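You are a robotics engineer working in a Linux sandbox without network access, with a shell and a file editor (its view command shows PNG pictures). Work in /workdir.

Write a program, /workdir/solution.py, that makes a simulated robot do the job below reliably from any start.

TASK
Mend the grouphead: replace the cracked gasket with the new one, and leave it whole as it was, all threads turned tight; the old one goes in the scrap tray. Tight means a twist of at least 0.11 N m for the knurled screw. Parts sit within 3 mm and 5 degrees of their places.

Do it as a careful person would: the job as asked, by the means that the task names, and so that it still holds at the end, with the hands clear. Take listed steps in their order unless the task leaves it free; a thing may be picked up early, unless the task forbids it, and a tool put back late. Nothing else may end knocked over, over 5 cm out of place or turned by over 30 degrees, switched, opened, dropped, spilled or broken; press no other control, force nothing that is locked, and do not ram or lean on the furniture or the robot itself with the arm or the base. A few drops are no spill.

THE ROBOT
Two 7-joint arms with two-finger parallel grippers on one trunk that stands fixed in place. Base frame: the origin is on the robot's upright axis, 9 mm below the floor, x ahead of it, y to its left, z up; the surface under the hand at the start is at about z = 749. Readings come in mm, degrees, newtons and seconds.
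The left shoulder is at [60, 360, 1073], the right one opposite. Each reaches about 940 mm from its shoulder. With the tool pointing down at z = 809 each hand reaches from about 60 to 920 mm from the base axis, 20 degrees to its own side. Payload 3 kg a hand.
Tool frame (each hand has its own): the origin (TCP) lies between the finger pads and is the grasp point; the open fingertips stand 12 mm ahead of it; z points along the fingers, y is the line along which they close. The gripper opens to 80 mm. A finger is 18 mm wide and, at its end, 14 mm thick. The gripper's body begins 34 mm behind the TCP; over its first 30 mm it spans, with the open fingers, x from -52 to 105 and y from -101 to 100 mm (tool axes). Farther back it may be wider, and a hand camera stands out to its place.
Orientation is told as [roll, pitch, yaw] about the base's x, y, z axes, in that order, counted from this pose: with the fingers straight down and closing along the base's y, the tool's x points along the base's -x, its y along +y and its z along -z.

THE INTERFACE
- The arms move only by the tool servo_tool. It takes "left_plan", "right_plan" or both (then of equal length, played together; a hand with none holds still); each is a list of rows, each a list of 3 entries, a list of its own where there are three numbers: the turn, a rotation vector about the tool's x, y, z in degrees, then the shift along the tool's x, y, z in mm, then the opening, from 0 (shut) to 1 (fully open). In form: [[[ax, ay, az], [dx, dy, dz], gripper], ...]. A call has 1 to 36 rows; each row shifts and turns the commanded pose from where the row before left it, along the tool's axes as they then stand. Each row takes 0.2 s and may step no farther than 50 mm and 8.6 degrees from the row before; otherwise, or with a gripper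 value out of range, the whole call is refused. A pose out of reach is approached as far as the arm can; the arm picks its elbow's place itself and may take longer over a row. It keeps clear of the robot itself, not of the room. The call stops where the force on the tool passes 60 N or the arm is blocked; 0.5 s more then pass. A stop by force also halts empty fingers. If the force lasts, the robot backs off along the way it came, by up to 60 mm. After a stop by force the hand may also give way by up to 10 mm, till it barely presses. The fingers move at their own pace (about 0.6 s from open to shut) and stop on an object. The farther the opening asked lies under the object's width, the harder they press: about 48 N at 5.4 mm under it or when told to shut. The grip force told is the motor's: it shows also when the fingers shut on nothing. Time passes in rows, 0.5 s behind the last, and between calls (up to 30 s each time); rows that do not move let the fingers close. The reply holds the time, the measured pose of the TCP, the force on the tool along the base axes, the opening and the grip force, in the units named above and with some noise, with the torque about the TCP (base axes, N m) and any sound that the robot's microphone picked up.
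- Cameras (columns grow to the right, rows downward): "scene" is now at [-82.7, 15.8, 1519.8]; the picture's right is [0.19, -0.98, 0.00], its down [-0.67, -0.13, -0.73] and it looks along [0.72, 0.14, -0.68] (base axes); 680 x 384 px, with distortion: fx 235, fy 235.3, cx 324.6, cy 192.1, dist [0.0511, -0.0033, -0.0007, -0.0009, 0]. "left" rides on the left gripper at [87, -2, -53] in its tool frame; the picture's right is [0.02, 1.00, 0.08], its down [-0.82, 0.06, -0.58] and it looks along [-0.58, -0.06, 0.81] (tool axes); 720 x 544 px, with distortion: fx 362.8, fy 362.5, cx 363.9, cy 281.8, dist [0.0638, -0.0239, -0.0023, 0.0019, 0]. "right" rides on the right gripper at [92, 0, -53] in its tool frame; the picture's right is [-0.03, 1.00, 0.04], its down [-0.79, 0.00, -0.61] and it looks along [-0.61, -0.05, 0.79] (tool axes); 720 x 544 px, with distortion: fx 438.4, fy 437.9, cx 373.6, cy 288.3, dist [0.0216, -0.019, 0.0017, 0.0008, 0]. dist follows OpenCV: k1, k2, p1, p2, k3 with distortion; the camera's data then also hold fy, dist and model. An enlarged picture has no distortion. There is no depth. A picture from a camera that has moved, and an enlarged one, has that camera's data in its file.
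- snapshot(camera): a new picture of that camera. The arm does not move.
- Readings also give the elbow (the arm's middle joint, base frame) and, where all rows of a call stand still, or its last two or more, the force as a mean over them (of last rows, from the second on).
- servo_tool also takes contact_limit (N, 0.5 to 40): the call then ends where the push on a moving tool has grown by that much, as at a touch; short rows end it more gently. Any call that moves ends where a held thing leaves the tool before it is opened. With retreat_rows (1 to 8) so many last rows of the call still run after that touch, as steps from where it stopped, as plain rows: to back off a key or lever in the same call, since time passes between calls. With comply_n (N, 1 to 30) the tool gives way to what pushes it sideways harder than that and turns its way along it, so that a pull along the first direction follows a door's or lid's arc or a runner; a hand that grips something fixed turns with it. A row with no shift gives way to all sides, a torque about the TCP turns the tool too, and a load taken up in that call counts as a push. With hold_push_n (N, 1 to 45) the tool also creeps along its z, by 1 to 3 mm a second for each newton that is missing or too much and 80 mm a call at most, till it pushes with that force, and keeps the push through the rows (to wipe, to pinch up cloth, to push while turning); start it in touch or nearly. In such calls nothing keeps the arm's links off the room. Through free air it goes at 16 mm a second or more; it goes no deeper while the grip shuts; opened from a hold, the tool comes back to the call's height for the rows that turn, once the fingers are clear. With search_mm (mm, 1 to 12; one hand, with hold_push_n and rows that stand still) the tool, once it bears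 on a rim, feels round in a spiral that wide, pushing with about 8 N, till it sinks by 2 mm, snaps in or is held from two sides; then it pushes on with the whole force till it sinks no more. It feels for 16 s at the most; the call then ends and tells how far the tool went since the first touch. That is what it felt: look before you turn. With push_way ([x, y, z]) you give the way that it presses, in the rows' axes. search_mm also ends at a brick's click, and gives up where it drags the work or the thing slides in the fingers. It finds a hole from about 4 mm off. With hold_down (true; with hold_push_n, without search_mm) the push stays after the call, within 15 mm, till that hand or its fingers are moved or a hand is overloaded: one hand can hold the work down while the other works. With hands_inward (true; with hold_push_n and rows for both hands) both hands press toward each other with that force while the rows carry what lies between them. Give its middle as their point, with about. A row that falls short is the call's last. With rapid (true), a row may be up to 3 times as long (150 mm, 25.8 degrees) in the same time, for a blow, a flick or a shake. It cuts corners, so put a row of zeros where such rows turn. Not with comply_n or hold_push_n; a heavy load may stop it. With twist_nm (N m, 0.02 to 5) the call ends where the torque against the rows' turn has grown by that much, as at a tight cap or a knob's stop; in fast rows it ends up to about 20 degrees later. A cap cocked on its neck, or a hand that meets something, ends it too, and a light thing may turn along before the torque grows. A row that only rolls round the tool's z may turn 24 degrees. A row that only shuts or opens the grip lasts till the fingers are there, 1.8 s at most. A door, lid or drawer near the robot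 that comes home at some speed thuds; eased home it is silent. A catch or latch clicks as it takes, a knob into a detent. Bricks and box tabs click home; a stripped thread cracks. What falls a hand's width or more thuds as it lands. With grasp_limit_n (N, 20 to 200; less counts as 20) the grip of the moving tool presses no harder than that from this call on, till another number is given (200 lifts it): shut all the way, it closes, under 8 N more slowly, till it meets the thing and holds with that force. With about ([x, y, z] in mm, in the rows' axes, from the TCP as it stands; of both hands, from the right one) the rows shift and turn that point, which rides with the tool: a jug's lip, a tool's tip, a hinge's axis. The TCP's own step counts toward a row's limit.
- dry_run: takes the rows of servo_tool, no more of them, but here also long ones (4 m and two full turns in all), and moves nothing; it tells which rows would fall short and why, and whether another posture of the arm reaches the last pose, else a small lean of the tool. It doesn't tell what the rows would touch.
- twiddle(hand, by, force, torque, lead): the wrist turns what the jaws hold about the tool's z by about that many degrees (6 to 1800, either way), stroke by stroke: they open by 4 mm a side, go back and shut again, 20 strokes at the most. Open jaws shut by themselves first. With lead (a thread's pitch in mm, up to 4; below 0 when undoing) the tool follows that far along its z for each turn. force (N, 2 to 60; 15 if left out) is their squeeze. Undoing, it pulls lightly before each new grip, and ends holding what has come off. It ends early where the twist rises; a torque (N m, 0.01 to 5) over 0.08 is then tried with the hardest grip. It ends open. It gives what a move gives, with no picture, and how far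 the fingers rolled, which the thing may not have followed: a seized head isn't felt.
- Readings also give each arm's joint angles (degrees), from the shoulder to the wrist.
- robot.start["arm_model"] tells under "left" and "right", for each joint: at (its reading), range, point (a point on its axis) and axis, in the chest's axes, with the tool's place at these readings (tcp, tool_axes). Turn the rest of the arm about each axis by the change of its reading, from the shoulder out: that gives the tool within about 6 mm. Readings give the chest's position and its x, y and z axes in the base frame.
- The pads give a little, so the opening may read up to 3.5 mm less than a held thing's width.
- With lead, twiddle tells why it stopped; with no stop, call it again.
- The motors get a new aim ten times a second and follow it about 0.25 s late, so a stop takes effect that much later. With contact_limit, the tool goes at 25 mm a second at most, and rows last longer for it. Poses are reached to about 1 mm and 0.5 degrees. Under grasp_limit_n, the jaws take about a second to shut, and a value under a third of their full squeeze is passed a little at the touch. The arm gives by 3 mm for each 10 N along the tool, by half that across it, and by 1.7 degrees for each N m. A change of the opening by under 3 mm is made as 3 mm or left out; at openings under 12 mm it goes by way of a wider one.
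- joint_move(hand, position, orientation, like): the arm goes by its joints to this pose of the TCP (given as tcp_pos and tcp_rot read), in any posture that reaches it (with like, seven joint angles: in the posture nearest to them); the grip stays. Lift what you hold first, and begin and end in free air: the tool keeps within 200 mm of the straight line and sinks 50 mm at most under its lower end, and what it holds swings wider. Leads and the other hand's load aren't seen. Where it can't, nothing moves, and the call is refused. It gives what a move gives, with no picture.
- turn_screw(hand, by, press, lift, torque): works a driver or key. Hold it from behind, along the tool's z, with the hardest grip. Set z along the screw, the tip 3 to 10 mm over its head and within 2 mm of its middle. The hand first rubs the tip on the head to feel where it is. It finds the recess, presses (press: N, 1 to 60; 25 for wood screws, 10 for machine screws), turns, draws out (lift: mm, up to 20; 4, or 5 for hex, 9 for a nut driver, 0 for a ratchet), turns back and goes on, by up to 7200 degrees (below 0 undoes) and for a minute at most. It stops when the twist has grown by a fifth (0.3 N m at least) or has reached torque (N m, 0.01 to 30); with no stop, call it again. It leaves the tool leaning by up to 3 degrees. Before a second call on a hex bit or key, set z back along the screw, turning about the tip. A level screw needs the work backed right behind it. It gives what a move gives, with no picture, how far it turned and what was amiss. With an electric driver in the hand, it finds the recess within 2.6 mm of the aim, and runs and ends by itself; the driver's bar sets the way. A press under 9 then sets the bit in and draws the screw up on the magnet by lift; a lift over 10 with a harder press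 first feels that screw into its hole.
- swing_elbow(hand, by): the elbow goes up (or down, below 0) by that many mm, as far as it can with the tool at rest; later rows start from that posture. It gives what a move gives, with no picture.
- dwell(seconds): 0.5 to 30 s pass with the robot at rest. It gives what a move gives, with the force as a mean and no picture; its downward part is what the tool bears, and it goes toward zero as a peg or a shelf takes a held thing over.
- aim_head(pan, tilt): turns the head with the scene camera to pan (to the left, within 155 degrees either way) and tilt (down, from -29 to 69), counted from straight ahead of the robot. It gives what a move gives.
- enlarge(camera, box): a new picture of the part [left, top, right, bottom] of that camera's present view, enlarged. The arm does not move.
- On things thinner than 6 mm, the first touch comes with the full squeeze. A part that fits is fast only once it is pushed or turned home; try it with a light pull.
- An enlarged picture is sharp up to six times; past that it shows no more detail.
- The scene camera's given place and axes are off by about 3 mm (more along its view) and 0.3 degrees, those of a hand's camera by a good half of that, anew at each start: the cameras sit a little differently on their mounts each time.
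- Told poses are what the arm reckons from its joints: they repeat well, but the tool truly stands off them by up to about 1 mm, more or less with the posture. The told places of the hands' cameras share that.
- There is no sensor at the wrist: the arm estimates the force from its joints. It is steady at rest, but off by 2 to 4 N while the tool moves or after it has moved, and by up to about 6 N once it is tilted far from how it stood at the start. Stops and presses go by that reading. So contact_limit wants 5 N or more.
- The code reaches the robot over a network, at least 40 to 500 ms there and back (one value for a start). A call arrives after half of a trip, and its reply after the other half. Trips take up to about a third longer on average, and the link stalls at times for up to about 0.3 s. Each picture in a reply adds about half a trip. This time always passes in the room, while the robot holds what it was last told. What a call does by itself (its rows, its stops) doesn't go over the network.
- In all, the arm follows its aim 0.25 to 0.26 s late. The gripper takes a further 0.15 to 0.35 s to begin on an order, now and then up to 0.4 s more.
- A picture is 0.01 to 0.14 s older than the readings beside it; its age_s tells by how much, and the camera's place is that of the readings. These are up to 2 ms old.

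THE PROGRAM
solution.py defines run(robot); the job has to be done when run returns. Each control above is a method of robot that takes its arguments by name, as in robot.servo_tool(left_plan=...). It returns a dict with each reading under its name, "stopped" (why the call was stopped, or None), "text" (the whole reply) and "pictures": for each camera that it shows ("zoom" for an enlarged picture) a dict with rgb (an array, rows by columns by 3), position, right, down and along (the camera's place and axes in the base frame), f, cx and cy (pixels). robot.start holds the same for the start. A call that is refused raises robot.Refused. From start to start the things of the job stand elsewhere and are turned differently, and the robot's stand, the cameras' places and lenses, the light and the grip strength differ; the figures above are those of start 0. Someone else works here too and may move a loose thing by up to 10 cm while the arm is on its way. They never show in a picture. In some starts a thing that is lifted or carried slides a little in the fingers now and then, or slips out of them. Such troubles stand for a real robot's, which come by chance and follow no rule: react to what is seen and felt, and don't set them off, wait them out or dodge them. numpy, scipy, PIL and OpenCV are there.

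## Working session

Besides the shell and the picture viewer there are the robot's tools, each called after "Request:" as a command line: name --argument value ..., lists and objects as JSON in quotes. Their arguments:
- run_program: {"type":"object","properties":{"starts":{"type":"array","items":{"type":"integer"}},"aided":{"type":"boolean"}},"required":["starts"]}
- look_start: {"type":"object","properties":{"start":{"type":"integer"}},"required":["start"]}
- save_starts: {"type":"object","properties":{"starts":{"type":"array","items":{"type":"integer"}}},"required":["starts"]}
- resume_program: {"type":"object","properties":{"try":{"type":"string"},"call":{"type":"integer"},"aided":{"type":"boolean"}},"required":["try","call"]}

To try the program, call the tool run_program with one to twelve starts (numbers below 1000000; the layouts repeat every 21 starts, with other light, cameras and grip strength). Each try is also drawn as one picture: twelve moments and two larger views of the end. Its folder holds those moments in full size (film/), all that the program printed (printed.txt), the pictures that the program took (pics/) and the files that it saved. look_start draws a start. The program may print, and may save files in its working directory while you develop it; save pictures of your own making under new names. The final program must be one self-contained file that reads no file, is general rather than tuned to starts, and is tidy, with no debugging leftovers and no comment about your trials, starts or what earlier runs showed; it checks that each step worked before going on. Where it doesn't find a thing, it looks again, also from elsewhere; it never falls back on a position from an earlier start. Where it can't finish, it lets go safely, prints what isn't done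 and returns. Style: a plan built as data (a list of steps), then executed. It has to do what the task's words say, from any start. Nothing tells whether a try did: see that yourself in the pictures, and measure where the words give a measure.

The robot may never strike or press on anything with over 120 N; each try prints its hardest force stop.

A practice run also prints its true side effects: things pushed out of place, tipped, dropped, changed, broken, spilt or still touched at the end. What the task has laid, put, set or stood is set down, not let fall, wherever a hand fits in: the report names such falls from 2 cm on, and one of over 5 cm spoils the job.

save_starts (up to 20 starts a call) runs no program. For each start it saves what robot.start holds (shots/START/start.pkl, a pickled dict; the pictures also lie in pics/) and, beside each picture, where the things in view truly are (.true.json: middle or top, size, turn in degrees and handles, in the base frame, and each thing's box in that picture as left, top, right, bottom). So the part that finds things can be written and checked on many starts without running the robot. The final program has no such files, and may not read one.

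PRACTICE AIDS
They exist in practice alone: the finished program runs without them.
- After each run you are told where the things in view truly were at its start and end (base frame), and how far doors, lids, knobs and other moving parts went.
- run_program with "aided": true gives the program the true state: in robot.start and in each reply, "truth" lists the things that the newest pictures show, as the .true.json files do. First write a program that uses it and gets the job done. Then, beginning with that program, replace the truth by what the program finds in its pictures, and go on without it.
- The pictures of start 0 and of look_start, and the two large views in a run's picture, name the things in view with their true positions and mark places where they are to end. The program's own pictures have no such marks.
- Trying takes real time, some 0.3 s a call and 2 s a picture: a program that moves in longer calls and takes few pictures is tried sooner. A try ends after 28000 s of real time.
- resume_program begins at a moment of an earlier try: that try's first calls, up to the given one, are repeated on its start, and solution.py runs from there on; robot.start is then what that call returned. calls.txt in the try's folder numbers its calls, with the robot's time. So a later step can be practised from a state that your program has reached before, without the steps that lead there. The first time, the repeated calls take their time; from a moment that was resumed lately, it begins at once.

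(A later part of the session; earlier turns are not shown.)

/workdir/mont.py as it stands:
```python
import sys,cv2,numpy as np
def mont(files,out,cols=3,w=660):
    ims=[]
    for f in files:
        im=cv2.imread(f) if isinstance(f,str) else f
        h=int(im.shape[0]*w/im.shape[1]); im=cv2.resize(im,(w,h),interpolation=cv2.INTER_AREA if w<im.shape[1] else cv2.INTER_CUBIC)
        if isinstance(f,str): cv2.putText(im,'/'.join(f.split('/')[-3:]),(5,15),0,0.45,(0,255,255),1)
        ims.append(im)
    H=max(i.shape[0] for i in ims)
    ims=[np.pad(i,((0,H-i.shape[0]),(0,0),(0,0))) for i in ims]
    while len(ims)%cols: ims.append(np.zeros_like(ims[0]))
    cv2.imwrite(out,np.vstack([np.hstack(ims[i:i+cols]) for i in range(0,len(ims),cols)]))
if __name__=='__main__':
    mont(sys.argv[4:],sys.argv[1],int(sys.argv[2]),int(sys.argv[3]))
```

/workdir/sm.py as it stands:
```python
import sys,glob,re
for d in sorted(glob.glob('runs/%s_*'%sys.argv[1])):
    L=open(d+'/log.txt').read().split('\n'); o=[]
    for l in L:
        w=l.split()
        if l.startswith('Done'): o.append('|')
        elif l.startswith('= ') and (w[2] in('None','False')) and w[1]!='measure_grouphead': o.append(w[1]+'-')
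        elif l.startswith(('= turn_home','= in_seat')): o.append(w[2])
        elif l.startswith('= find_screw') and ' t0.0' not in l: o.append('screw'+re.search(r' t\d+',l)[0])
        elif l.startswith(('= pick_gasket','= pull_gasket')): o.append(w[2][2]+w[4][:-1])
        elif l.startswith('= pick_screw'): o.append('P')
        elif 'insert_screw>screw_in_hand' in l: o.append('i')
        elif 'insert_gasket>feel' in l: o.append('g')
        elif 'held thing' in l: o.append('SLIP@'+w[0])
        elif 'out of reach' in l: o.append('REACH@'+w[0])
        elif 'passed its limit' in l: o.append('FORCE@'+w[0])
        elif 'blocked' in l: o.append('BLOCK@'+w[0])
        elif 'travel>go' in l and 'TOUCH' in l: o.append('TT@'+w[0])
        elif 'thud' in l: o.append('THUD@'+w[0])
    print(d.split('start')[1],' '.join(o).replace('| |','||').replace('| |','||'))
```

Request:
run_program --starts '[92011,93001,93002,93003,93004,93005,93006,93007,93008,93009,93010,93011]'

```text
start 92011: the program ran to its end; ended at 1052 s after 391 calls; force stops 0; side effects: none; picture: runs/076_start92011/film.png
truly, at the start (base frame, mm): new gasket middle [859.0, -396.0, 753.0], turned -179.0 degrees; group screen middle [781.0, -137.0, 812.0], turned -94.0 degrees; knurled screw middle [781.0, -137.0, 820.0], turned -94.0 degrees; cracked gasket middle [781.0, -137.0, 800.0], turned -94.0 degrees; scrap tray top [765.0, 110.0, 753.0], turned -93.0 degrees; scrap tray middle [765.0, 110.0, 762.0], turned -93.0 degrees; screw holder middle [694.0, -335.0, 757.0], turned -142.0 degrees; returned grouphead middle [806.0, -139.0, 787.0], turned -94.0 degrees
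truly, at the end (base frame, mm): new gasket middle [780.0, -137.0, 800.0], turned -174.0 degrees; group screen middle [781.0, -137.0, 812.0], turned -94.0 degrees; knurled screw middle [781.0, -136.0, 820.0], turned 67.0 degrees; cracked gasket middle [765.0, 108.0, 757.0], turned -91.0 degrees; scrap tray top [765.0, 110.0, 753.0], turned -93.0 degrees; screw holder middle [694.0, -335.0, 757.0], turned -142.0 degrees
Done: clear the hands.

start 93001: the program ran to its end; ended at 840 s after 334 calls; force stops 0; side effects: none; picture: runs/076_start93001/film.png
truly, at the start (base frame, mm): new gasket middle [792.0, -73.0, 750.0], turned 21.0 degrees; group screen middle [748.0, 180.0, 813.0], turned -77.0 degrees; knurled screw middle [748.0, 180.0, 822.0], turned -77.0 degrees; cracked gasket middle [748.0, 180.0, 801.0], turned -77.0 degrees; scrap tray top [702.0, 413.0, 750.0], turned -93.0 degrees; screw holder middle [694.0, -30.0, 754.0], turned -45.0 degrees; scrap tray middle [702.0, 413.0, 760.0], turned -93.0 degrees
truly, at the end (base frame, mm): new gasket middle [747.0, 180.0, 801.0], turned -66.0 degrees; group screen middle [748.0, 179.0, 813.0], turned -78.0 degrees; knurled screw middle [747.0, 179.0, 822.0], turned -76.0 degrees; cracked gasket middle [704.0, 410.0, 754.0], turned -48.0 degrees; scrap tray top [702.0, 412.0, 750.0], turned -93.0 degrees; scrap tray middle [702.0, 412.0, 760.0], turned -93.0 degrees
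Done: clear the hands.

start 93002: the program ran to its end; ended at 882 s after 356 calls; force stops 0; side effects: none; picture: runs/076_start93002/film.png
truly, at the start (base frame, mm): new gasket middle [884.0, -110.0, 736.0], turned -153.0 degrees; group screen middle [754.0, 40.0, 793.0], turned -88.0 degrees; knurled screw middle [754.0, 40.0, 801.0], turned -88.0 degrees; cracked gasket middle [754.0, 40.0, 782.0], turned -88.0 degrees; scrap tray top [720.0, 264.0, 736.0], turned -95.0 degrees; scrap tray middle [720.0, 264.0, 747.0], turned -95.0 degrees; screw holder middle [705.0, -101.0, 740.0], turned -144.0 degrees; returned grouphead middle [779.0, 41.0, 769.0], turned -88.0 degrees
truly, at the end (base frame, mm): new gasket middle [754.0, 41.0, 782.0], turned -101.0 degrees; group screen middle [754.0, 40.0, 793.0], turned -43.0 degrees; knurled screw middle [754.0, 40.0, 801.0], turned 145.0 degrees; cracked gasket middle [722.0, 261.0, 740.0], turned -50.0 degrees; scrap tray top [720.0, 264.0, 736.0], turned -95.0 degrees
Done: clear the hands.

start 93003: the program ran to its end; ended at 902 s after 361 calls; force stops 0; side effects: none; picture: runs/076_start93003/film.png
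truly, at the start (base frame, mm): 
truly, at the end (base frame, mm): 
Done: clear the hands.

start 93004: the program ran to its end; ended at 1197 s after 494 calls; force stops 0; side effects: none; picture: runs/076_start93004/film.png
truly, at the start (base frame, mm): new gasket middle [792.0, -271.0, 740.0], turned -62.0 degrees; group screen middle [768.0, -116.0, 804.0], turned -92.0 degrees; knurled screw middle [768.0, -116.0, 813.0], turned -92.0 degrees; cracked gasket middle [768.0, -116.0, 791.0], turned -92.0 degrees; scrap tray top [753.0, 122.0, 739.0], turned -103.0 degrees; screw holder middle [676.0, -282.0, 744.0], turned -69.0 degrees; scrap tray middle [753.0, 122.0, 749.0], turned -103.0 degrees
truly, at the end (base frame, mm): new gasket middle [768.0, -116.0, 791.0], turned -105.0 degrees; group screen middle [768.0, -115.0, 804.0], turned -93.0 degrees; knurled screw middle [768.0, -115.0, 813.0], turned 79.0 degrees; cracked gasket middle [752.0, 120.0, 744.0], turned -108.0 degrees; scrap tray top [753.0, 122.0, 739.0], turned -103.0 degrees
Done: clear the hands.

start 93005: the program ran to its end; ended at 905 s after 343 calls; force stops 0; side effects: none; picture: runs/076_start93005/film.png
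truly, at the start (base frame, mm): new gasket middle [799.0, -156.0, 754.0], turned 179.0 degrees; group screen middle [750.0, 8.0, 816.0], turned -86.0 degrees; knurled screw middle [750.0, 8.0, 824.0], turned -86.0 degrees; cracked gasket middle [750.0, 8.0, 803.0], turned -86.0 degrees; scrap tray top [718.0, 245.0, 753.0], turned -70.0 degrees; scrap tray middle [718.0, 245.0, 763.0], turned -70.0 degrees; screw holder middle [674.0, -185.0, 758.0], turned -135.0 degrees; returned grouphead middle [777.0, 9.0, 790.0], turned -86.0 degrees
truly, at the end (base frame, mm): new gasket middle [751.0, 9.0, 803.0], turned -178.0 degrees; group screen middle [750.0, 8.0, 816.0], turned -88.0 degrees; knurled screw middle [750.0, 8.0, 824.0], turned 18.0 degrees; cracked gasket middle [716.0, 241.0, 758.0], turned -115.0 degrees; scrap tray top [718.0, 245.0, 753.0], turned -70.0 degrees
Done: clear the hands.

start 93006: the program ran to its end; ended at 920 s after 334 calls; force stops 0; side effects: none; picture: runs/076_start93006/film.png
truly, at the start (base frame, mm): new gasket middle [774.0, -209.0, 745.0], turned 3.0 degrees; group screen middle [766.0, 5.0, 810.0], turned -97.0 degrees; knurled screw middle [766.0, 5.0, 818.0], turned -97.0 degrees; cracked gasket middle [766.0, 5.0, 797.0], turned -97.0 degrees; scrap tray top [759.0, 258.0, 745.0], turned -113.0 degrees; screw holder middle [608.0, -163.0, 749.0], turned -154.0 degrees; returned grouphead middle [794.0, 2.0, 783.0], turned -97.0 degrees; scrap tray middle [759.0, 258.0, 755.0], turned -113.0 degrees
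truly, at the end (base frame, mm): new gasket middle [767.0, 6.0, 797.0], turned -85.0 degrees; group screen middle [767.0, 5.0, 810.0], turned -97.0 degrees; knurled screw middle [766.0, 5.0, 818.0], turned -94.0 degrees; cracked gasket middle [760.0, 255.0, 749.0], turned -68.0 degrees; scrap tray top [759.0, 258.0, 745.0], turned -113.0 degrees
Done: clear the hands.

start 93007: the program ran to its end; ended at 945 s after 332 calls; force stops 0; side effects: none; picture: runs/076_start93007/film.png
truly, at the start (base frame, mm): new gasket middle [747.0, -53.0, 735.0], turned -166.0 degrees; group screen middle [753.0, 244.0, 796.0], turned -77.0 degrees; knurled screw middle [753.0, 244.0, 804.0], turned -77.0 degrees; cracked gasket middle [753.0, 244.0, 784.0], turned -77.0 degrees; scrap tray top [675.0, 483.0, 734.0], turned -84.0 degrees; scrap tray middle [675.0, 483.0, 744.0], turned -84.0 degrees; screw holder middle [714.0, 82.0, 738.0], turned -30.0 degrees; returned grouphead middle [779.0, 250.0, 770.0], turned -77.0 degrees
truly, at the end (base frame, mm): new gasket middle [752.0, 245.0, 784.0], turned 31.0 degrees; group screen middle [753.0, 245.0, 796.0], turned -79.0 degrees; knurled screw middle [753.0, 244.0, 804.0], turned -49.0 degrees; cracked gasket middle [677.0, 481.0, 739.0], turned -39.0 degrees; scrap tray top [675.0, 483.0, 734.0], turned -84.0 degrees; scrap tray middle [675.0, 483.0, 744.0], turned -84.0 degrees
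Done: clear the hands.

start 93008: the program ran to its end; ended at 837 s after 327 calls; force stops 0; side effects: none; picture: runs/076_start93008/film.png
truly, at the start (base frame, mm): new gasket middle [764.0, -75.0, 737.0], turned 76.0 degrees; group screen middle [773.0, 71.0, 793.0], turned -92.0 degrees; knurled screw middle [773.0, 71.0, 801.0], turned -92.0 degrees; cracked gasket middle [773.0, 71.0, 782.0], turned -92.0 degrees; scrap tray top [755.0, 345.0, 737.0], turned -104.0 degrees; screw holder middle [615.0, -54.0, 757.0], turned -60.0 degrees; scrap tray middle [755.0, 345.0, 746.0], turned -104.0 degrees; returned grouphead middle [798.0, 71.0, 770.0], turned -92.0 degrees
truly, at the end (base frame, mm): new gasket middle [773.0, 73.0, 782.0], turned 111.0 degrees; group screen middle [774.0, 72.0, 793.0], turned -93.0 degrees; knurled screw middle [773.0, 72.0, 801.0], turned -9.0 degrees; cracked gasket middle [755.0, 341.0, 741.0], turned -60.0 degrees; scrap tray top [755.0, 345.0, 737.0], turned -104.0 degrees
Done: clear the hands.

start 93009: the program ran to its end; ended at 1059 s after 397 calls; force stops 0; side effects: bg stand was pushed out of place; picture: runs/076_start93009/film.png
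truly, at the start (base frame, mm): new gasket middle [834.0, -147.0, 753.0], turned 120.0 degrees; group screen middle [780.0, 75.0, 815.0], turned -81.0 degrees; knurled screw middle [780.0, 75.0, 823.0], turned -81.0 degrees; cracked gasket middle [780.0, 75.0, 802.0], turned -81.0 degrees; scrap tray top [725.0, 311.0, 753.0], turned -86.0 degrees; screw holder middle [655.0, -56.0, 774.0], turned -105.0 degrees; scrap tray middle [725.0, 311.0, 763.0], turned -86.0 degrees; returned grouphead middle [807.0, 79.0, 789.0], turned -81.0 degrees
truly, at the end (base frame, mm): new gasket middle [781.0, 76.0, 802.0], turned 118.0 degrees; group screen middle [781.0, 75.0, 815.0], turned -82.0 degrees; knurled screw middle [780.0, 75.0, 823.0], turned -87.0 degrees; cracked gasket middle [728.0, 308.0, 757.0], turned -41.0 degrees; scrap tray top [725.0, 310.0, 753.0], turned -86.0 degrees
Done: clear the hands.

start 93010: the program ran to its end; ended at 962 s after 358 calls; force stops 0; side effects: none; picture: runs/076_start93010/film.png
truly, at the start (base frame, mm): new gasket middle [782.0, -208.0, 741.0], turned 16.0 degrees; group screen middle [810.0, 168.0, 797.0], turned -83.0 degrees; knurled screw middle [810.0, 168.0, 804.0], turned -83.0 degrees; cracked gasket middle [810.0, 168.0, 786.0], turned -83.0 degrees; scrap tray top [744.0, 414.0, 741.0], turned -94.0 degrees; scrap tray middle [744.0, 414.0, 751.0], turned -94.0 degrees
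truly, at the end (base frame, mm): new gasket middle [809.0, 169.0, 786.0], turned -43.0 degrees; group screen middle [810.0, 169.0, 797.0], turned -78.0 degrees; knurled screw middle [809.0, 169.0, 804.0], turned -113.0 degrees; cracked gasket middle [755.0, 411.0, 745.0], turned -49.0 degrees; scrap tray top [744.0, 414.0, 741.0], turned -94.0 degrees
Done: clear the hands.

start 93011: the program ran to its end; ended at 963 s after 384 calls; force stops 0; side effects: none; picture: runs/076_start93011/film.png
truly, at the start (base frame, mm): 
truly, at the end (base frame, mm): new gasket middle [782.0, -9.0, 785.0], turned -34.0 degrees; group screen middle [782.0, -8.0, 797.0], turned -77.0 degrees; knurled screw middle [782.0, -8.0, 805.0], turned 154.0 degrees; cracked gasket middle [714.0, 251.0, 742.0], turned -53.0 degrees; scrap tray top [711.0, 248.0, 737.0], turned -67.0 degrees
Done: clear the hands.
```

```bash
cd /workdir; python3 sm.py 076 | cut -c1-260; grep -h -B4 "= clings" runs/076_*/log.txt | grep -c "clings True"; python3 - <<'E'
import glob,json,os
from PIL import Image, ImageDraw
P='runs/076_start93009/pics/'
sc=sorted(glob.glob(P+'*_scene.png'))[1:]
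ims=[]
for f in sc:
    n=int(os.path.basename(f)[:3])+1
    z=P+'%03d_zoom.png'%n
    if os.path.exists(z):
        a=Image.open(z); w,h=a.size
        a=a.crop((int(w*.25),int(h*.2),int(w*.8),int(h*.75))).resize((620,350),Image.LANCZOS)
        ImageDraw.Draw(a).text((4,4),str(n),fill='yellow'); ims.append(a)
m=Image.new('RGB',(620*3,350*((len(ims)+2)//3)))
for i,a in enumerate(ims): m.paste(a,(620*(i%3),350*(i//3)))
m.save('m.png')
E
```

```text
92011 ||||| r0 clings- in_seat- | find_gasket- l0 clings- | r0 clings- r0 g clings- True || P i i | 0.39 ||
93001 ||| SLIP@73 carry- || l0 clings- in_seat- || r0 clings- l0 g clings- True || P i | 0.24 ||
93002 ||||| l0 clings- in_seat- || r24 clings- l0 g clings- True | pick_screen- find_screen- find_screen- find_upturned_screen- | P i | 0.36 ||
93003 ||||| r0 clings- in_seat- | find_gasket- l0 clings- | r0 g clings- True || P i | 0.19 ||
93004 ||||| r0 clings- in_seat- | find_gasket- l0 clings- | r0 g clings- True || pick_screw- find_screw- screw t180 P screw t91 P screw t89 P screw t52 P P i | 0.30 ||
93005 ||||| l0 clings- in_seat- || r0 clings- l0 g clings- True || P i | 0.29 ||
93006 ||||| l0 clings- in_seat- || r0 clings- l0 g clings- True || P i | 0.35 ||
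93007 ||||| l0 clings- in_seat- || r24 clings- l0 g clings- True || P i | 0.32 ||
93008 ||||| l0 clings- in_seat- || r0 clings- l0 g clings- True || P i | 0.32 ||
93009 ||||| l0 clings- in_seat- || r0 clings- pick_gasket- in_seat- l0 g clings- True | find_post- find_post- | P i | 0.30 ||
93010 ||||| l0 clings- in_seat- || r0 clings- l0 g clings- True || P SLIP@264 carry- insert_screw- carry- P i | 0.31 ||
93011 ||||| r0 clings- in_seat- | find_gasket- l0 clings- | r0 g clings- True || P i i | 0.18 ||
0
```

View /workdir/m.png

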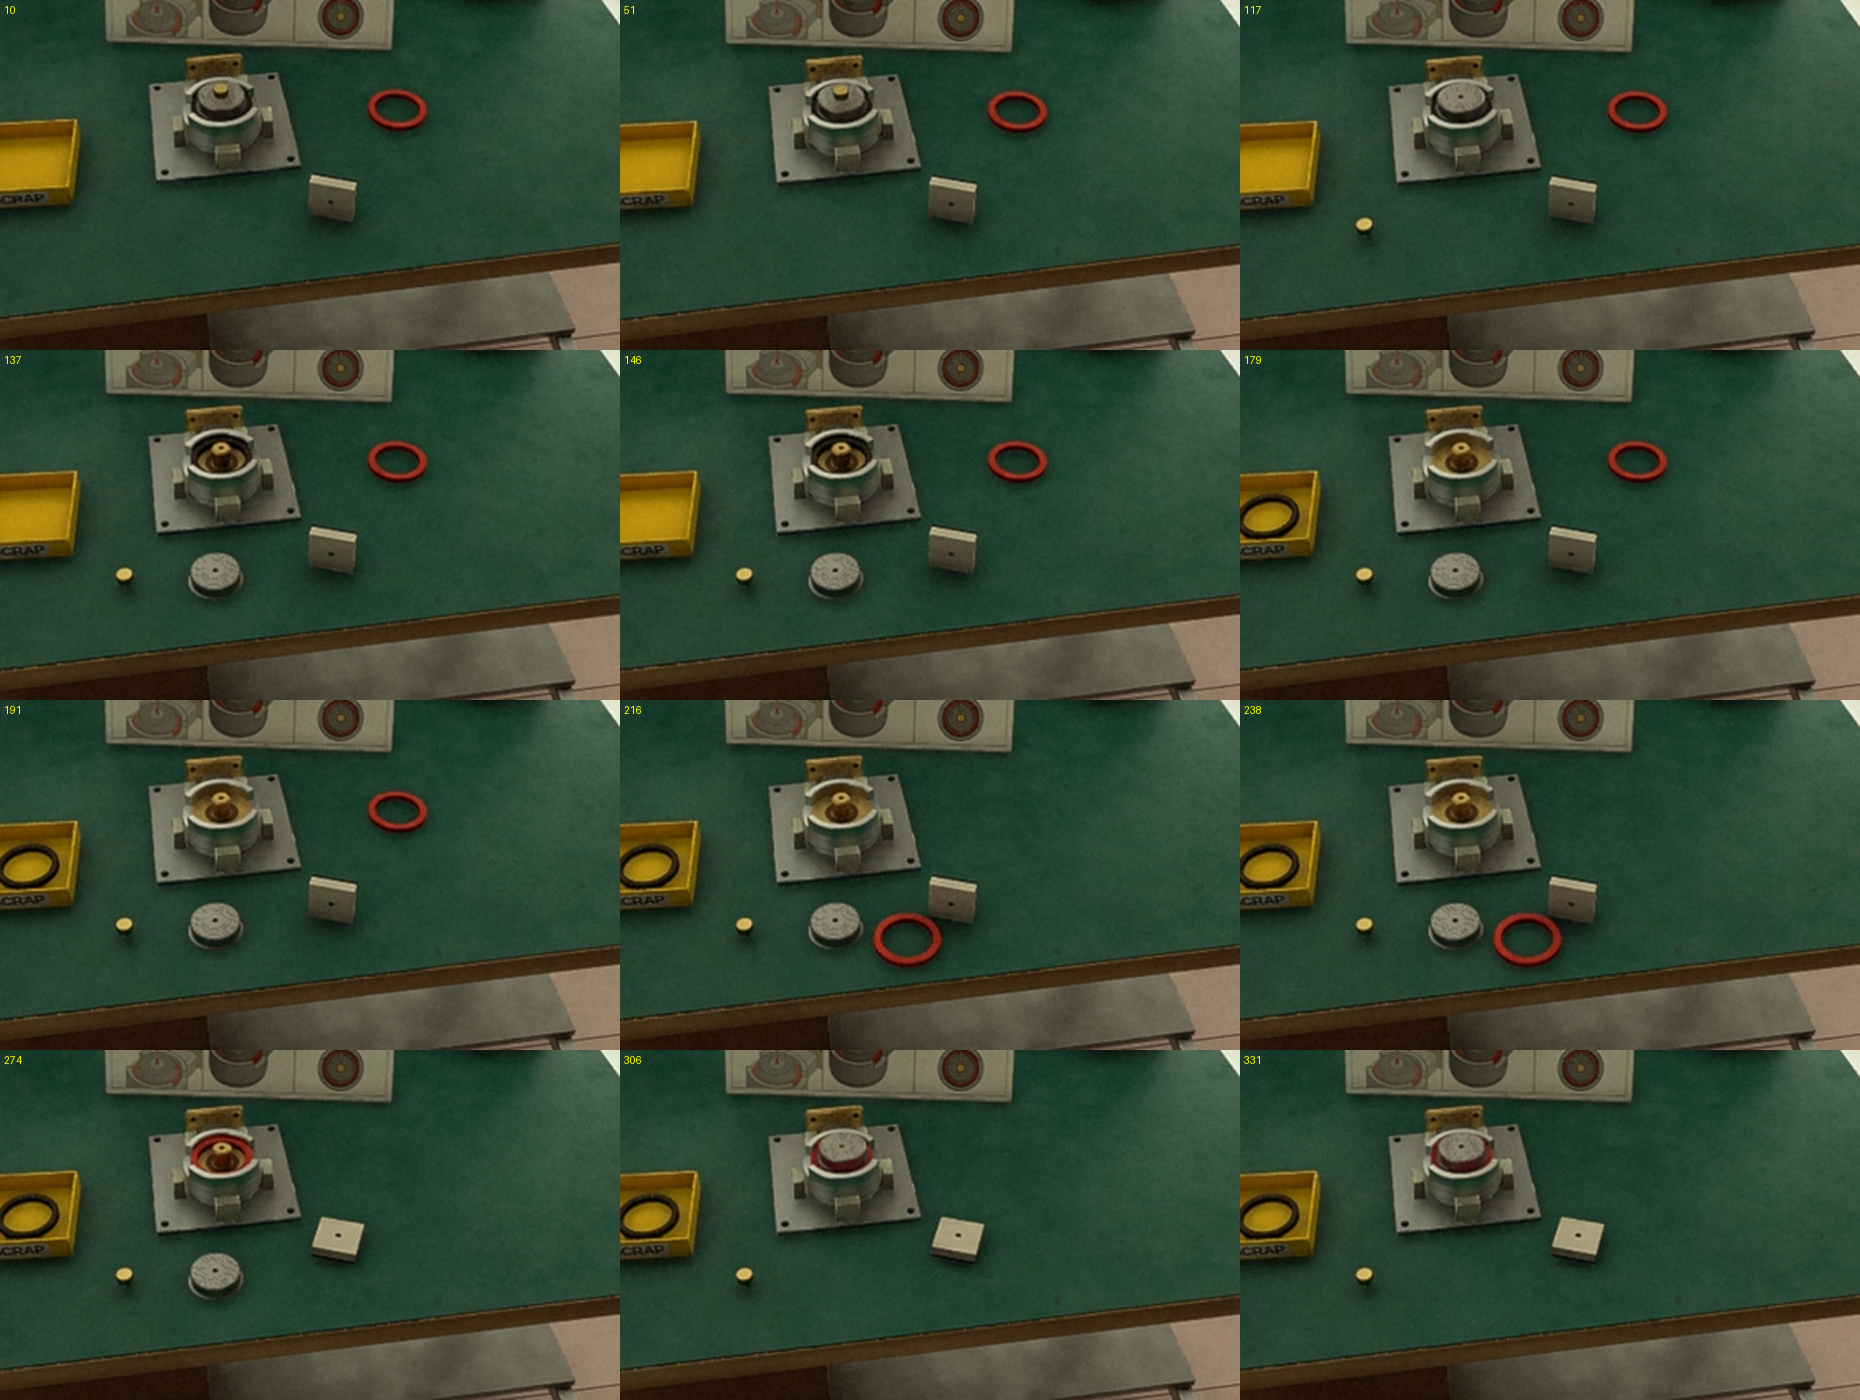

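```bash
cd /workdir; grep -n "pick_gasket\|insert_gasket\|lay_between\|measured\|find_gasket" runs/076_start93009/log.txt | cut -c1-220 | sed -n 1,70p
```

```text
51:measured [781.11  76.02 749.47] 1.0240260167293702 9.0 [ 0.21 -2.78 -2.51  0.18  0.05 -0.19]
213:= find_gasket R([728.37 309.18 756.74] t1.6 b-177)
231:= find_gasket R([ 831.8  -147.83  756.97] t1.8 b18)
234:= find_gasket R([ 832.58 -147.72  755.16] t0.7 b13)
235:177 t511 fit_gasket>pick_gasket>travel>go  r [800.4, -141.7, 876.0] [-0.2, -0.2, 79.9] w80.2 F[-0.9, 0.2, -0.6] M0.09 e1189  
236:178 t513 fit_gasket>pick_gasket>travel>grip  r [800.4, -141.7, 876.0] [-0.2, -0.2, 79.9] w23.9 F[-0.7, 0.1, -0.5] M0.08 e1189  
237:179 t517 fit_gasket>pick_gasket>travel>go  r [800.3, -141.5, 778.8] [-0.2, -0.1, 79.9] w23.9 F[0.8, 0.1, -0.9] M0.22 e1135  
238:180 t521 fit_gasket>pick_gasket>feel>go  r [800.2, -141.5, 760.9] [-0.1, -0.1, 79.9] w23.9 F[0.6, 0.6, 0.2] M0.27 e1123 stopped in row 16 (right hand): TOUCH 
239:181 t522 fit_gasket>pick_gasket>go  r [800.4, -141.6, 763.2] [-0.2, -0.2, 79.9] w23.9 F[1.3, 1.1, -0.4] M0.11 e1124  
240:182 t524 fit_gasket>pick_gasket>grip_wall>grip  r [800.5, -142.0, 763.0] [0.0, 0.2, 80.2] w8.7 F[1.0, 0.4, 0.0] M0.15 e1122  
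241:= pick_gasket H(right -1 0)
242:183 t525 fit_gasket>lay_between_hands>lay_gasket>deliver>carry>go  r [800.9, -142.2, 780.4] [0.1, 0.2, 80.2] w8.7 F[0.4, 0.9, -2.1] M0.13 e1134  
243:184 t528 fit_gasket>lay_between_hands>lay_gasket>deliver>carry  r [578.9, -4.5, 840.5] [0.1, 0.1, 89.8] w8.7 F[0.9, 1.5, -2.3] M0.05 e1295  
245:185 t533 fit_gasket>lay_between_hands>lay_gasket>deliver>go  r [578.4, -3.9, 770.2] [0.2, 0.0, 89.8] w8.7 F[-0.3, -0.6, -1.0] M0.20 e1257  
246:186 t535 fit_gasket>lay_between_hands>lay_gasket>deliver>feel>go  r [579.3, -3.5, 763.0] [0.1, 0.0, 89.8] w8.7 F[0.9, -0.4, -1.0] M0.16 e1252 stopped in row 9 (right hand): TOUCH 
247:187 t537 fit_gasket>lay_between_hands>lay_gasket>deliver>let_go>grip  r [579.4, -3.5, 763.0] [0.1, 0.0, 89.8] w17.9 F[0.9, -0.4, -0.8] M0.16 e1252  
248:188 t538 fit_gasket>lay_between_hands>lay_gasket>deliver>let_go>go  r [578.9, -4.3, 787.5] [0.1, 0.0, 89.8] w17.9 F[0.2, 0.6, -0.4] M0.10 e1267  
250:189 t-1 fit_gasket>lay_between_hands>lay_gasket>clings>look snapshot 
265:= find_gasket R([612.66  -2.49 755.48] t2.2 b-37)
268:= find_gasket R([612.71  -2.87 753.83] t0.9 b-34)
269:200 t553 fit_gasket>pick_gasket>travel>go  l [623.9, 27.2, 877.0] [-0.2, -0.2, -20.2] w80.2 F[0.2, 0.6, 0.1] M-0.15 e1298  
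270:201 t554 fit_gasket>pick_gasket>travel>grip  l [624.0, 26.8, 877.3] [-0.2, -0.2, -19.7] w24.3 F[-0.2, 0.1, -0.1] M-0.09 e1298  
271:202 t559 fit_gasket>pick_gasket>travel>go  l [624.7, 28.2, 780.1] [-0.2, -0.2, -19.7] w24.3 F[0.0, 0.6, 0.0] M0.11 e1250  
272:203 t561 fit_gasket>pick_gasket>feel>go  l [625.3, 27.5, 777.4] [-0.1, -0.2, -19.7] w24.3 F[0.1, 1.3, 0.8] M0.03 e1248 stopped in row 6 (left hand): TOUCH 
273:204 t562 fit_gasket>pick_gasket>go  l [622.6, 28.7, 779.4] [0.2, 0.5, -20.2] w24.3 F[-0.4, 1.2, -1.6] M-0.15 e1250  
274:= pick_gasket None
293:= find_gasket R([612.14  -3.42 756.86] t2.4 b-33)
296:= find_gasket R([612.81  -2.76 754.08] t0.8 b-41)
297:221 t588 fit_gasket>pick_gasket>travel>go  l [601.8, 28.1, 878.0] [-0.3, -0.3, 20.2] w79.8 F[-1.2, 0.4, 0.2] M-0.01 e1310  
298:222 t590 fit_gasket>pick_gasket>travel>grip  l [602.3, 28.4, 877.9] [-0.2, -0.2, 20.1] w24.3 F[-1.0, 0.2, -0.3] M-0.02 e1309  
299:223 t594 fit_gasket>pick_gasket>travel>go  l [601.7, 28.2, 780.6] [-0.2, -0.2, 20.1] w24.3 F[-0.4, 0.9, -0.6] M0.00 e1262  
300:224 t598 fit_gasket>pick_gasket>feel>go  l [602.1, 27.9, 761.6] [-0.2, -0.1, 20.1] w24.3 F[-1.0, 1.2, 0.1] M-0.04 e1250 stopped in row 16 (left hand): TOUCH 
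301:225 t599 fit_gasket>pick_gasket>go  l [601.1, 29.0, 763.4] [-0.1, -0.1, 20.1] w24.3 F[-0.5, 1.3, -0.3] M-0.02 e1252  
302:226 t601 fit_gasket>pick_gasket>grip_wall>grip  l [601.2, 29.2, 763.4] [0.0, 0.4, 19.7] w8.4 F[0.3, 0.9, -0.3] M-0.02 e1252  
303:= pick_gasket H(left -1 0)
304:227 t603 fit_gasket>insert_gasket>carry>go  l [601.4, 28.8, 856.8] [0.1, 0.4, 19.7] w8.0 F[-0.9, 1.0, -1.2] M-0.12 e1300  
305:228 t606 fit_gasket>insert_gasket>carry  l [775.2, 108.8, 842.6] [0.2, 0.0, 8.9] w8.0 F[0.1, 0.8, -0.6] M-0.11 e1192  
307:229 t-1 fit_gasket>insert_gasket>look>enlarged enlarge 
310:230 t608 fit_gasket>insert_gasket>settle>go  l [774.8, 108.6, 834.1] [0.2, -0.1, 9.0] w8.0 F[-0.2, 1.4, 0.7] M-0.03 e1188  
311:231 t612 fit_gasket>insert_gasket>feel>go  l [775.4, 108.3, 813.1] [0.1, -0.1, 9.0] w8.0 F[-0.4, 0.6, 0.9] M-0.02 e1176 stopped in row 17 (left hand): TOUCH 
312:232 t613 fit_gasket>insert_gasket>leave_seat>go  l [774.9, 109.3, 813.6] [0.0, -0.1, 9.0] w12.2 F[0.2, 1.5, 2.1] M-0.03 e1177  
313:233 t616 fit_gasket>insert_gasket>leave_seat>go  l [775.1, 109.9, 815.8] [0.1, -0.1, 9.0] w16.0 F[0.3, 1.0, 0.5] M-0.05 e1179  
314:234 t618 fit_gasket>insert_gasket>leave_seat>go  l [775.8, 109.7, 841.8] [0.1, -0.1, 9.0] w16.0 F[-0.1, 1.1, -1.5] M-0.15 e1192  
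315:235 t-1 fit_gasket>insert_gasket>clings>look snapshot 
321:= insert_gasket True
```

```bash
cd /workdir && cat dev.py; cat t_pick.py | head -60; python3 - <<'E'
import glob,re
for f in sorted(glob.glob('runs/0[5-7]*_start*/log.txt')):
    s=int(re.search(r'start(\d+)',f).group(1))
    if s%21 in (0,8,9,20):
        t=open(f).read()
        if 'measured' in t: print(f, s%21, [l.split('>')[-1][:62] for l in t.split('\n') if 'pick_gasket>grip_wall' in l])
E
```

```text
import glob,json,cv2,numpy as np
for f in sorted(glob.glob('/workdir/src/*.py')): exec(compile(open(f).read(),f,'exec'))
from mont import mont
def L(f,err=np.zeros(6)):
    p=json.load(open(f.replace('.png','.json'))); p['rgb']=cv2.imread(f)[:,:,::-1].copy(); return View(p,err)
def Z(run): return sorted(glob.glob(f'/workdir/runs/{run}/pics/*zoom.png'))
DS=[2,5,6,8,9,10,11,12,13,14,17]
def TR(s): return json.load(open(f'/workdir/runs/019_start{s}/truth.json'))
import re
def PIC(run,call):
    "file of the picture taken in this call of the log"
    calls=[int(l.split()[0]) for l in open(f'/workdir/runs/{run}/log.txt') if re.match(r'\d+ t-1 ',l)]
    fs=[f for f in sorted(glob.glob(f'/workdir/runs/{run}/pics/*.png'),key=lambda f:int(f.split('/')[-1].split('_')[0]))][-len(calls):]
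    return fs[calls.index(call)]
def MEAS(run):
    l=[l for l in open(f'/workdir/runs/{run}/log.txt') if l.startswith('measured')][0]
    v=[float(x) for x in re.findall(r'-?\d+\.?\d*(?:e-?\d+)?',l)]
    return np.array(v[:3]),v[3],v[4],np.array(v[5:11])
np.set_printoptions(precision=2,suppress=True,linewidth=200)
exec(open('dev.py').read())
import re,glob
np.set_printoptions(precision=0,suppress=True,linewidth=200)
for d in sorted(glob.glob('runs/06[01]_*')):
    run=d.split('/')[1]; lines=open(d+'/log.txt').read().split('\n')
    m=[l for l in lines if l.startswith('measured')][0]; v=[float(x) for x in re.findall(r'-?\d+\.?\d*',m)]
    axis,size,yaw=np.array(v[:3]),v[3],v[4]
    for i,l in enumerate(lines):
        if 'refit_screen>pick_screen>grip_across>grip' in l:
            call=int([x for x in lines[:i] if 'survey>enlarged' in x][-1].split()[0])
            s=[x for x in lines[:i] if x.startswith('= see_screen')][-1]; mid=np.array([float(x) for x in re.findall(r'-?\d+\.?\d*',s)[:3]])
            if mid[2]>axis[2]+40: continue
            b=Bench(L(PIC(run,call),np.zeros(6)),axis[2]); b.cap(mid,1.5*size*SCREEN_RADIUS,mid[2]-axis[2]); b.add_fixture(axis,yaw,size)
            turns=np.arange(-60,61,15.); poses=[(mid+SCREEN_GRIP*UP,tool_axes(upright(yaw+t))) for t in turns]
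            out=np.vstack([HAND_BODY,[[0,s*(SCREEN_RADIUS+14),TIP-2] for s in (-1,1)]])
            res=[]
            for r in (0,42,46):
                if r: b.cap(mid,r*size,0.)
                res.append(np.maximum(b.lowest(poses,out,b.height)-poses[0][0][2],0))
            print(run[-3:],*res)
runs/052_start209/log.txt 20 ['grip  r [772.6, -102.4, 747.5] [-0.4, 0.1, 20.1] w7.3 F[0.5, -', 'grip  l [608.1, 58.1, 747.8] [-0.2, -0.1, -30.3] w7.6 F[0.3, 1']
runs/052_start210/log.txt 0 ['grip  r [801.1, -140.0, 762.9] [0.0, -0.2, 79.9] w8.7 F[2.8, -', 'grip  l [615.3, 23.4, 764.5] [0.2, 0.2, -29.7] w8.2 F[0.9, -2.']
runs/053_start218/log.txt 8 ['grip  l [649.3, 27.9, 762.2] [0.4, 0.0, -30.1] w8.4 F[-0.3, 1.', 'grip  r [887.7, -248.1, 763.4] [-0.1, 24.4, 159.6] w7.8 F[1.0,', 'grip  r [642.3, -32.0, 761.7] [-0.1, 0.1, 19.9] w7.8 F[0.8, -0']
runs/053_start219/log.txt 9 ['grip  l [624.7, 28.3, 759.8] [0.1, 0.0, -29.9] w8.0 F[-0.4, 1.', 'grip  r [863.2, -245.9, 760.7] [0.0, 8.1, -180.0] w7.7 F[0.0, ', 'grip  r [625.7, -26.9, 759.5] [0.4, 0.2, 30.1] w8.0 F[3.1, 0.1']
runs/058_start230/log.txt 20 ['grip  r [749.2, -100.2, 749.1] [-0.1, 24.0, -40.1] w7.5 F[-1.5', 'grip  l [612.4, 61.6, 747.5] [-0.1, 0.2, -30.0] w6.9 F[0.9, 0.']
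runs/059_start294/log.txt 0 ['grip  r [800.9, -142.7, 763.1] [0.2, -0.1, 80.4] w8.6 F[-1.6, ', 'grip  l [623.4, 20.7, 762.7] [-0.1, 0.1, -29.9] w8.6 F[-0.9, -']
runs/059_start302/log.txt 8 ['grip  l [643.8, 33.8, 761.0] [-0.2, -0.1, -29.9] w8.2 F[0.7, 0', 'grip  r [887.9, -247.3, 763.1] [0.1, 23.9, 160.1] w7.9 F[-2.1,', 'grip  r [641.2, -24.3, 761.7] [0.1, 0.2, 20.2] w7.3 F[-2.5, 0.']
runs/059_start303/log.txt 9 []
runs/060_start303/log.txt 9 ['grip  l [628.3, 28.8, 760.5] [-0.2, 0.2, -30.0] w8.1 F[-0.6, -', 'grip  r [874.2, -244.3, 761.0] [0.0, 15.9, -160.3] w7.6 F[0.3,', 'grip  r [628.6, -29.0, 760.0] [0.0, -0.2, 30.0] w7.4 F[0.8, -0']
runs/060_start314/log.txt 20 ['grip  r [744.2, -97.6, 749.7] [0.2, 23.6, -49.9] w7.0 F[-0.6, ', 'grip  l [606.5, 63.8, 747.5] [0.1, 0.1, -20.0] w7.0 F[0.4, 0.2']
runs/060_start315/log.txt 0 ['grip  r [800.4, -141.6, 763.1] [0.4, -0.3, 79.7] w8.6 F[-0.2, ', 'grip  l [601.4, 36.6, 763.3] [0.2, 0.0, 9.6] w7.7 F[1.0, -0.9,']
runs/061_start407/log.txt 8 ['grip  l [651.9, 33.6, 761.5] [-0.1, 0.3, -29.9] w8.1 F[0.5, 1.', 'grip  r [889.0, -248.3, 764.0] [-0.3, 23.9, 159.7] w8.1 F[1.1,', 'grip  r [642.9, -27.2, 761.9] [0.0, -0.1, 19.9] w7.8 F[0.9, -1']
runs/061_start408/log.txt 9 ['grip  l [632.5, 37.9, 759.8] [-0.2, -0.1, -29.8] w8.1 F[0.9, -', 'grip  r [869.4, -245.7, 761.2] [0.0, 8.1, -169.8] w7.8 F[1.4, ', 'grip  r [621.3, -26.8, 760.3] [-0.1, -0.3, 20.0] w7.8 F[-1.0, ']
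runs/063_start419/log.txt 20 ['grip  r [773.1, -104.4, 747.5] [0.3, 0.3, 19.7] w7.4 F[-0.2, -', 'grip  l [619.2, 38.8, 747.6] [-0.4, 0.2, -80.0] w7.0 F[-2.4, 0']
runs/063_start420/log.txt 0 ['grip  r [800.6, -140.3, 762.7] [0.1, -0.1, 79.8] w8.8 F[0.9, 0', 'grip  l [601.3, 33.7, 762.9] [-0.1, 0.2, 10.0] w8.4 F[0.0, 1.1']
runs/063_start70022/log.txt 8 ['grip  l [646.4, 29.2, 762.2] [0.2, -0.4, -30.3] w8.6 F[-0.9, 0', 'grip  r [894.0, -250.5, 763.1] [0.1, 24.0, 170.3] w8.3 F[-1.0,', 'grip  r [638.5, -31.7, 761.9] [-0.1, 0.0, 20.3] w8.3 F[-0.7, 2']
runs/065_start61004/log.txt 20 ['grip  r [743.3, -97.3, 749.1] [-0.1, 24.2, -49.6] w7.5 F[0.3, ', 'grip  l [613.3, 68.5, 747.9] [0.0, 0.0, -20.0] w7.3 F[-4.3, 1.']
runs/065_start61005/log.txt 0 ['grip  r [801.8, -145.7, 763.3] [0.1, 0.1, 89.7] w8.3 F[-0.1, 0', 'grip  l [596.7, 32.9, 764.3] [-0.1, 0.0, 10.2] w7.8 F[0.1, -1.']
runs/076_start93008/log.txt 20 ['grip  r [774.2, -103.8, 748.1] [-0.1, -0.1, 19.6] w7.4 F[-0.3,', 'grip  l [614.7, 56.4, 748.4] [0.0, 0.0, -30.0] w7.6 F[0.6, 0.6']
runs/076_start93009/log.txt 0 ['grip  r [800.5, -142.0, 763.0] [0.0, 0.2, 80.2] w8.7 F[1.0, 0.', 'grip  l [601.2, 29.2, 763.4] [0.0, 0.4, 19.7] w8.4 F[0.3, 0.9,']
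```

```bash
cd /workdir && cp -r src old/src_076; cat tab.py | head -30; ls shots; python3 - <<'E'
import glob,re
by={}
for f in sorted(glob.glob('runs/0[5-7]*_start*/log.txt')):
    s=int(re.search(r'start(\d+)',f).group(1)); t=open(f).read()
    if 'measured' in t and 'Done: clear' in t: by.setdefault(s%21,[]).append(f.split('/')[1])
for k in sorted(by): print(k,len(by[k]),by[k][-1])
E
```

```text
import json,glob,pickle,sys
for s in sorted(int(x.split('/')[1]) for x in glob.glob('shots/*')):
    seen={}
    for f in glob.glob(f'shots/{s}/pics/*.true.json'):
        for t in json.load(open(f))['things']:
            seen[(t['name'],'top' in t)]=t
    d=pickle.load(open(f'shots/{s}/start.pkl','rb'))
    print('== start',s,d['left_tcp_pos'],d['right_tcp_pos'],d['head pan, tilt'],[ (c,p['f'],p['rgb'].shape[:2]) for c,p in d['pictures'].items()])
    for k in sorted(seen):
        t=seen[k]
        print('  %-20s'%k[0],t.get('centre',t.get('top')),t['size'],t['yaw'],t.get('tilt'),t.get('foot_top_z'))
0
1
10
11
12
13
14
15
16
17
18
19
2
20
21
22
23
25
26
27
29
3
30
35
36
37
38
39
4
46
47
48
5
50
51
56
6
60
67
69
7
71
8
9
90
0 6 076_start93009
1 5 076_start93010
2 7 076_start93011
3 4 065_start61008
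4 4 065_start61009
5 5 065_start61010
6 5 065_start61011
7 4 065_start61012
8 4 063_start70022
9 3 061_start408
10 4 076_start92011
11 4 061_start410
12 4 061_start411
13 5 076_start93001
14 5 076_start93002
15 5 076_start93003
16 5 076_start93004
17 6 076_start93005
18 5 076_start93006
19 6 076_start93007
20 6 076_start93008
```

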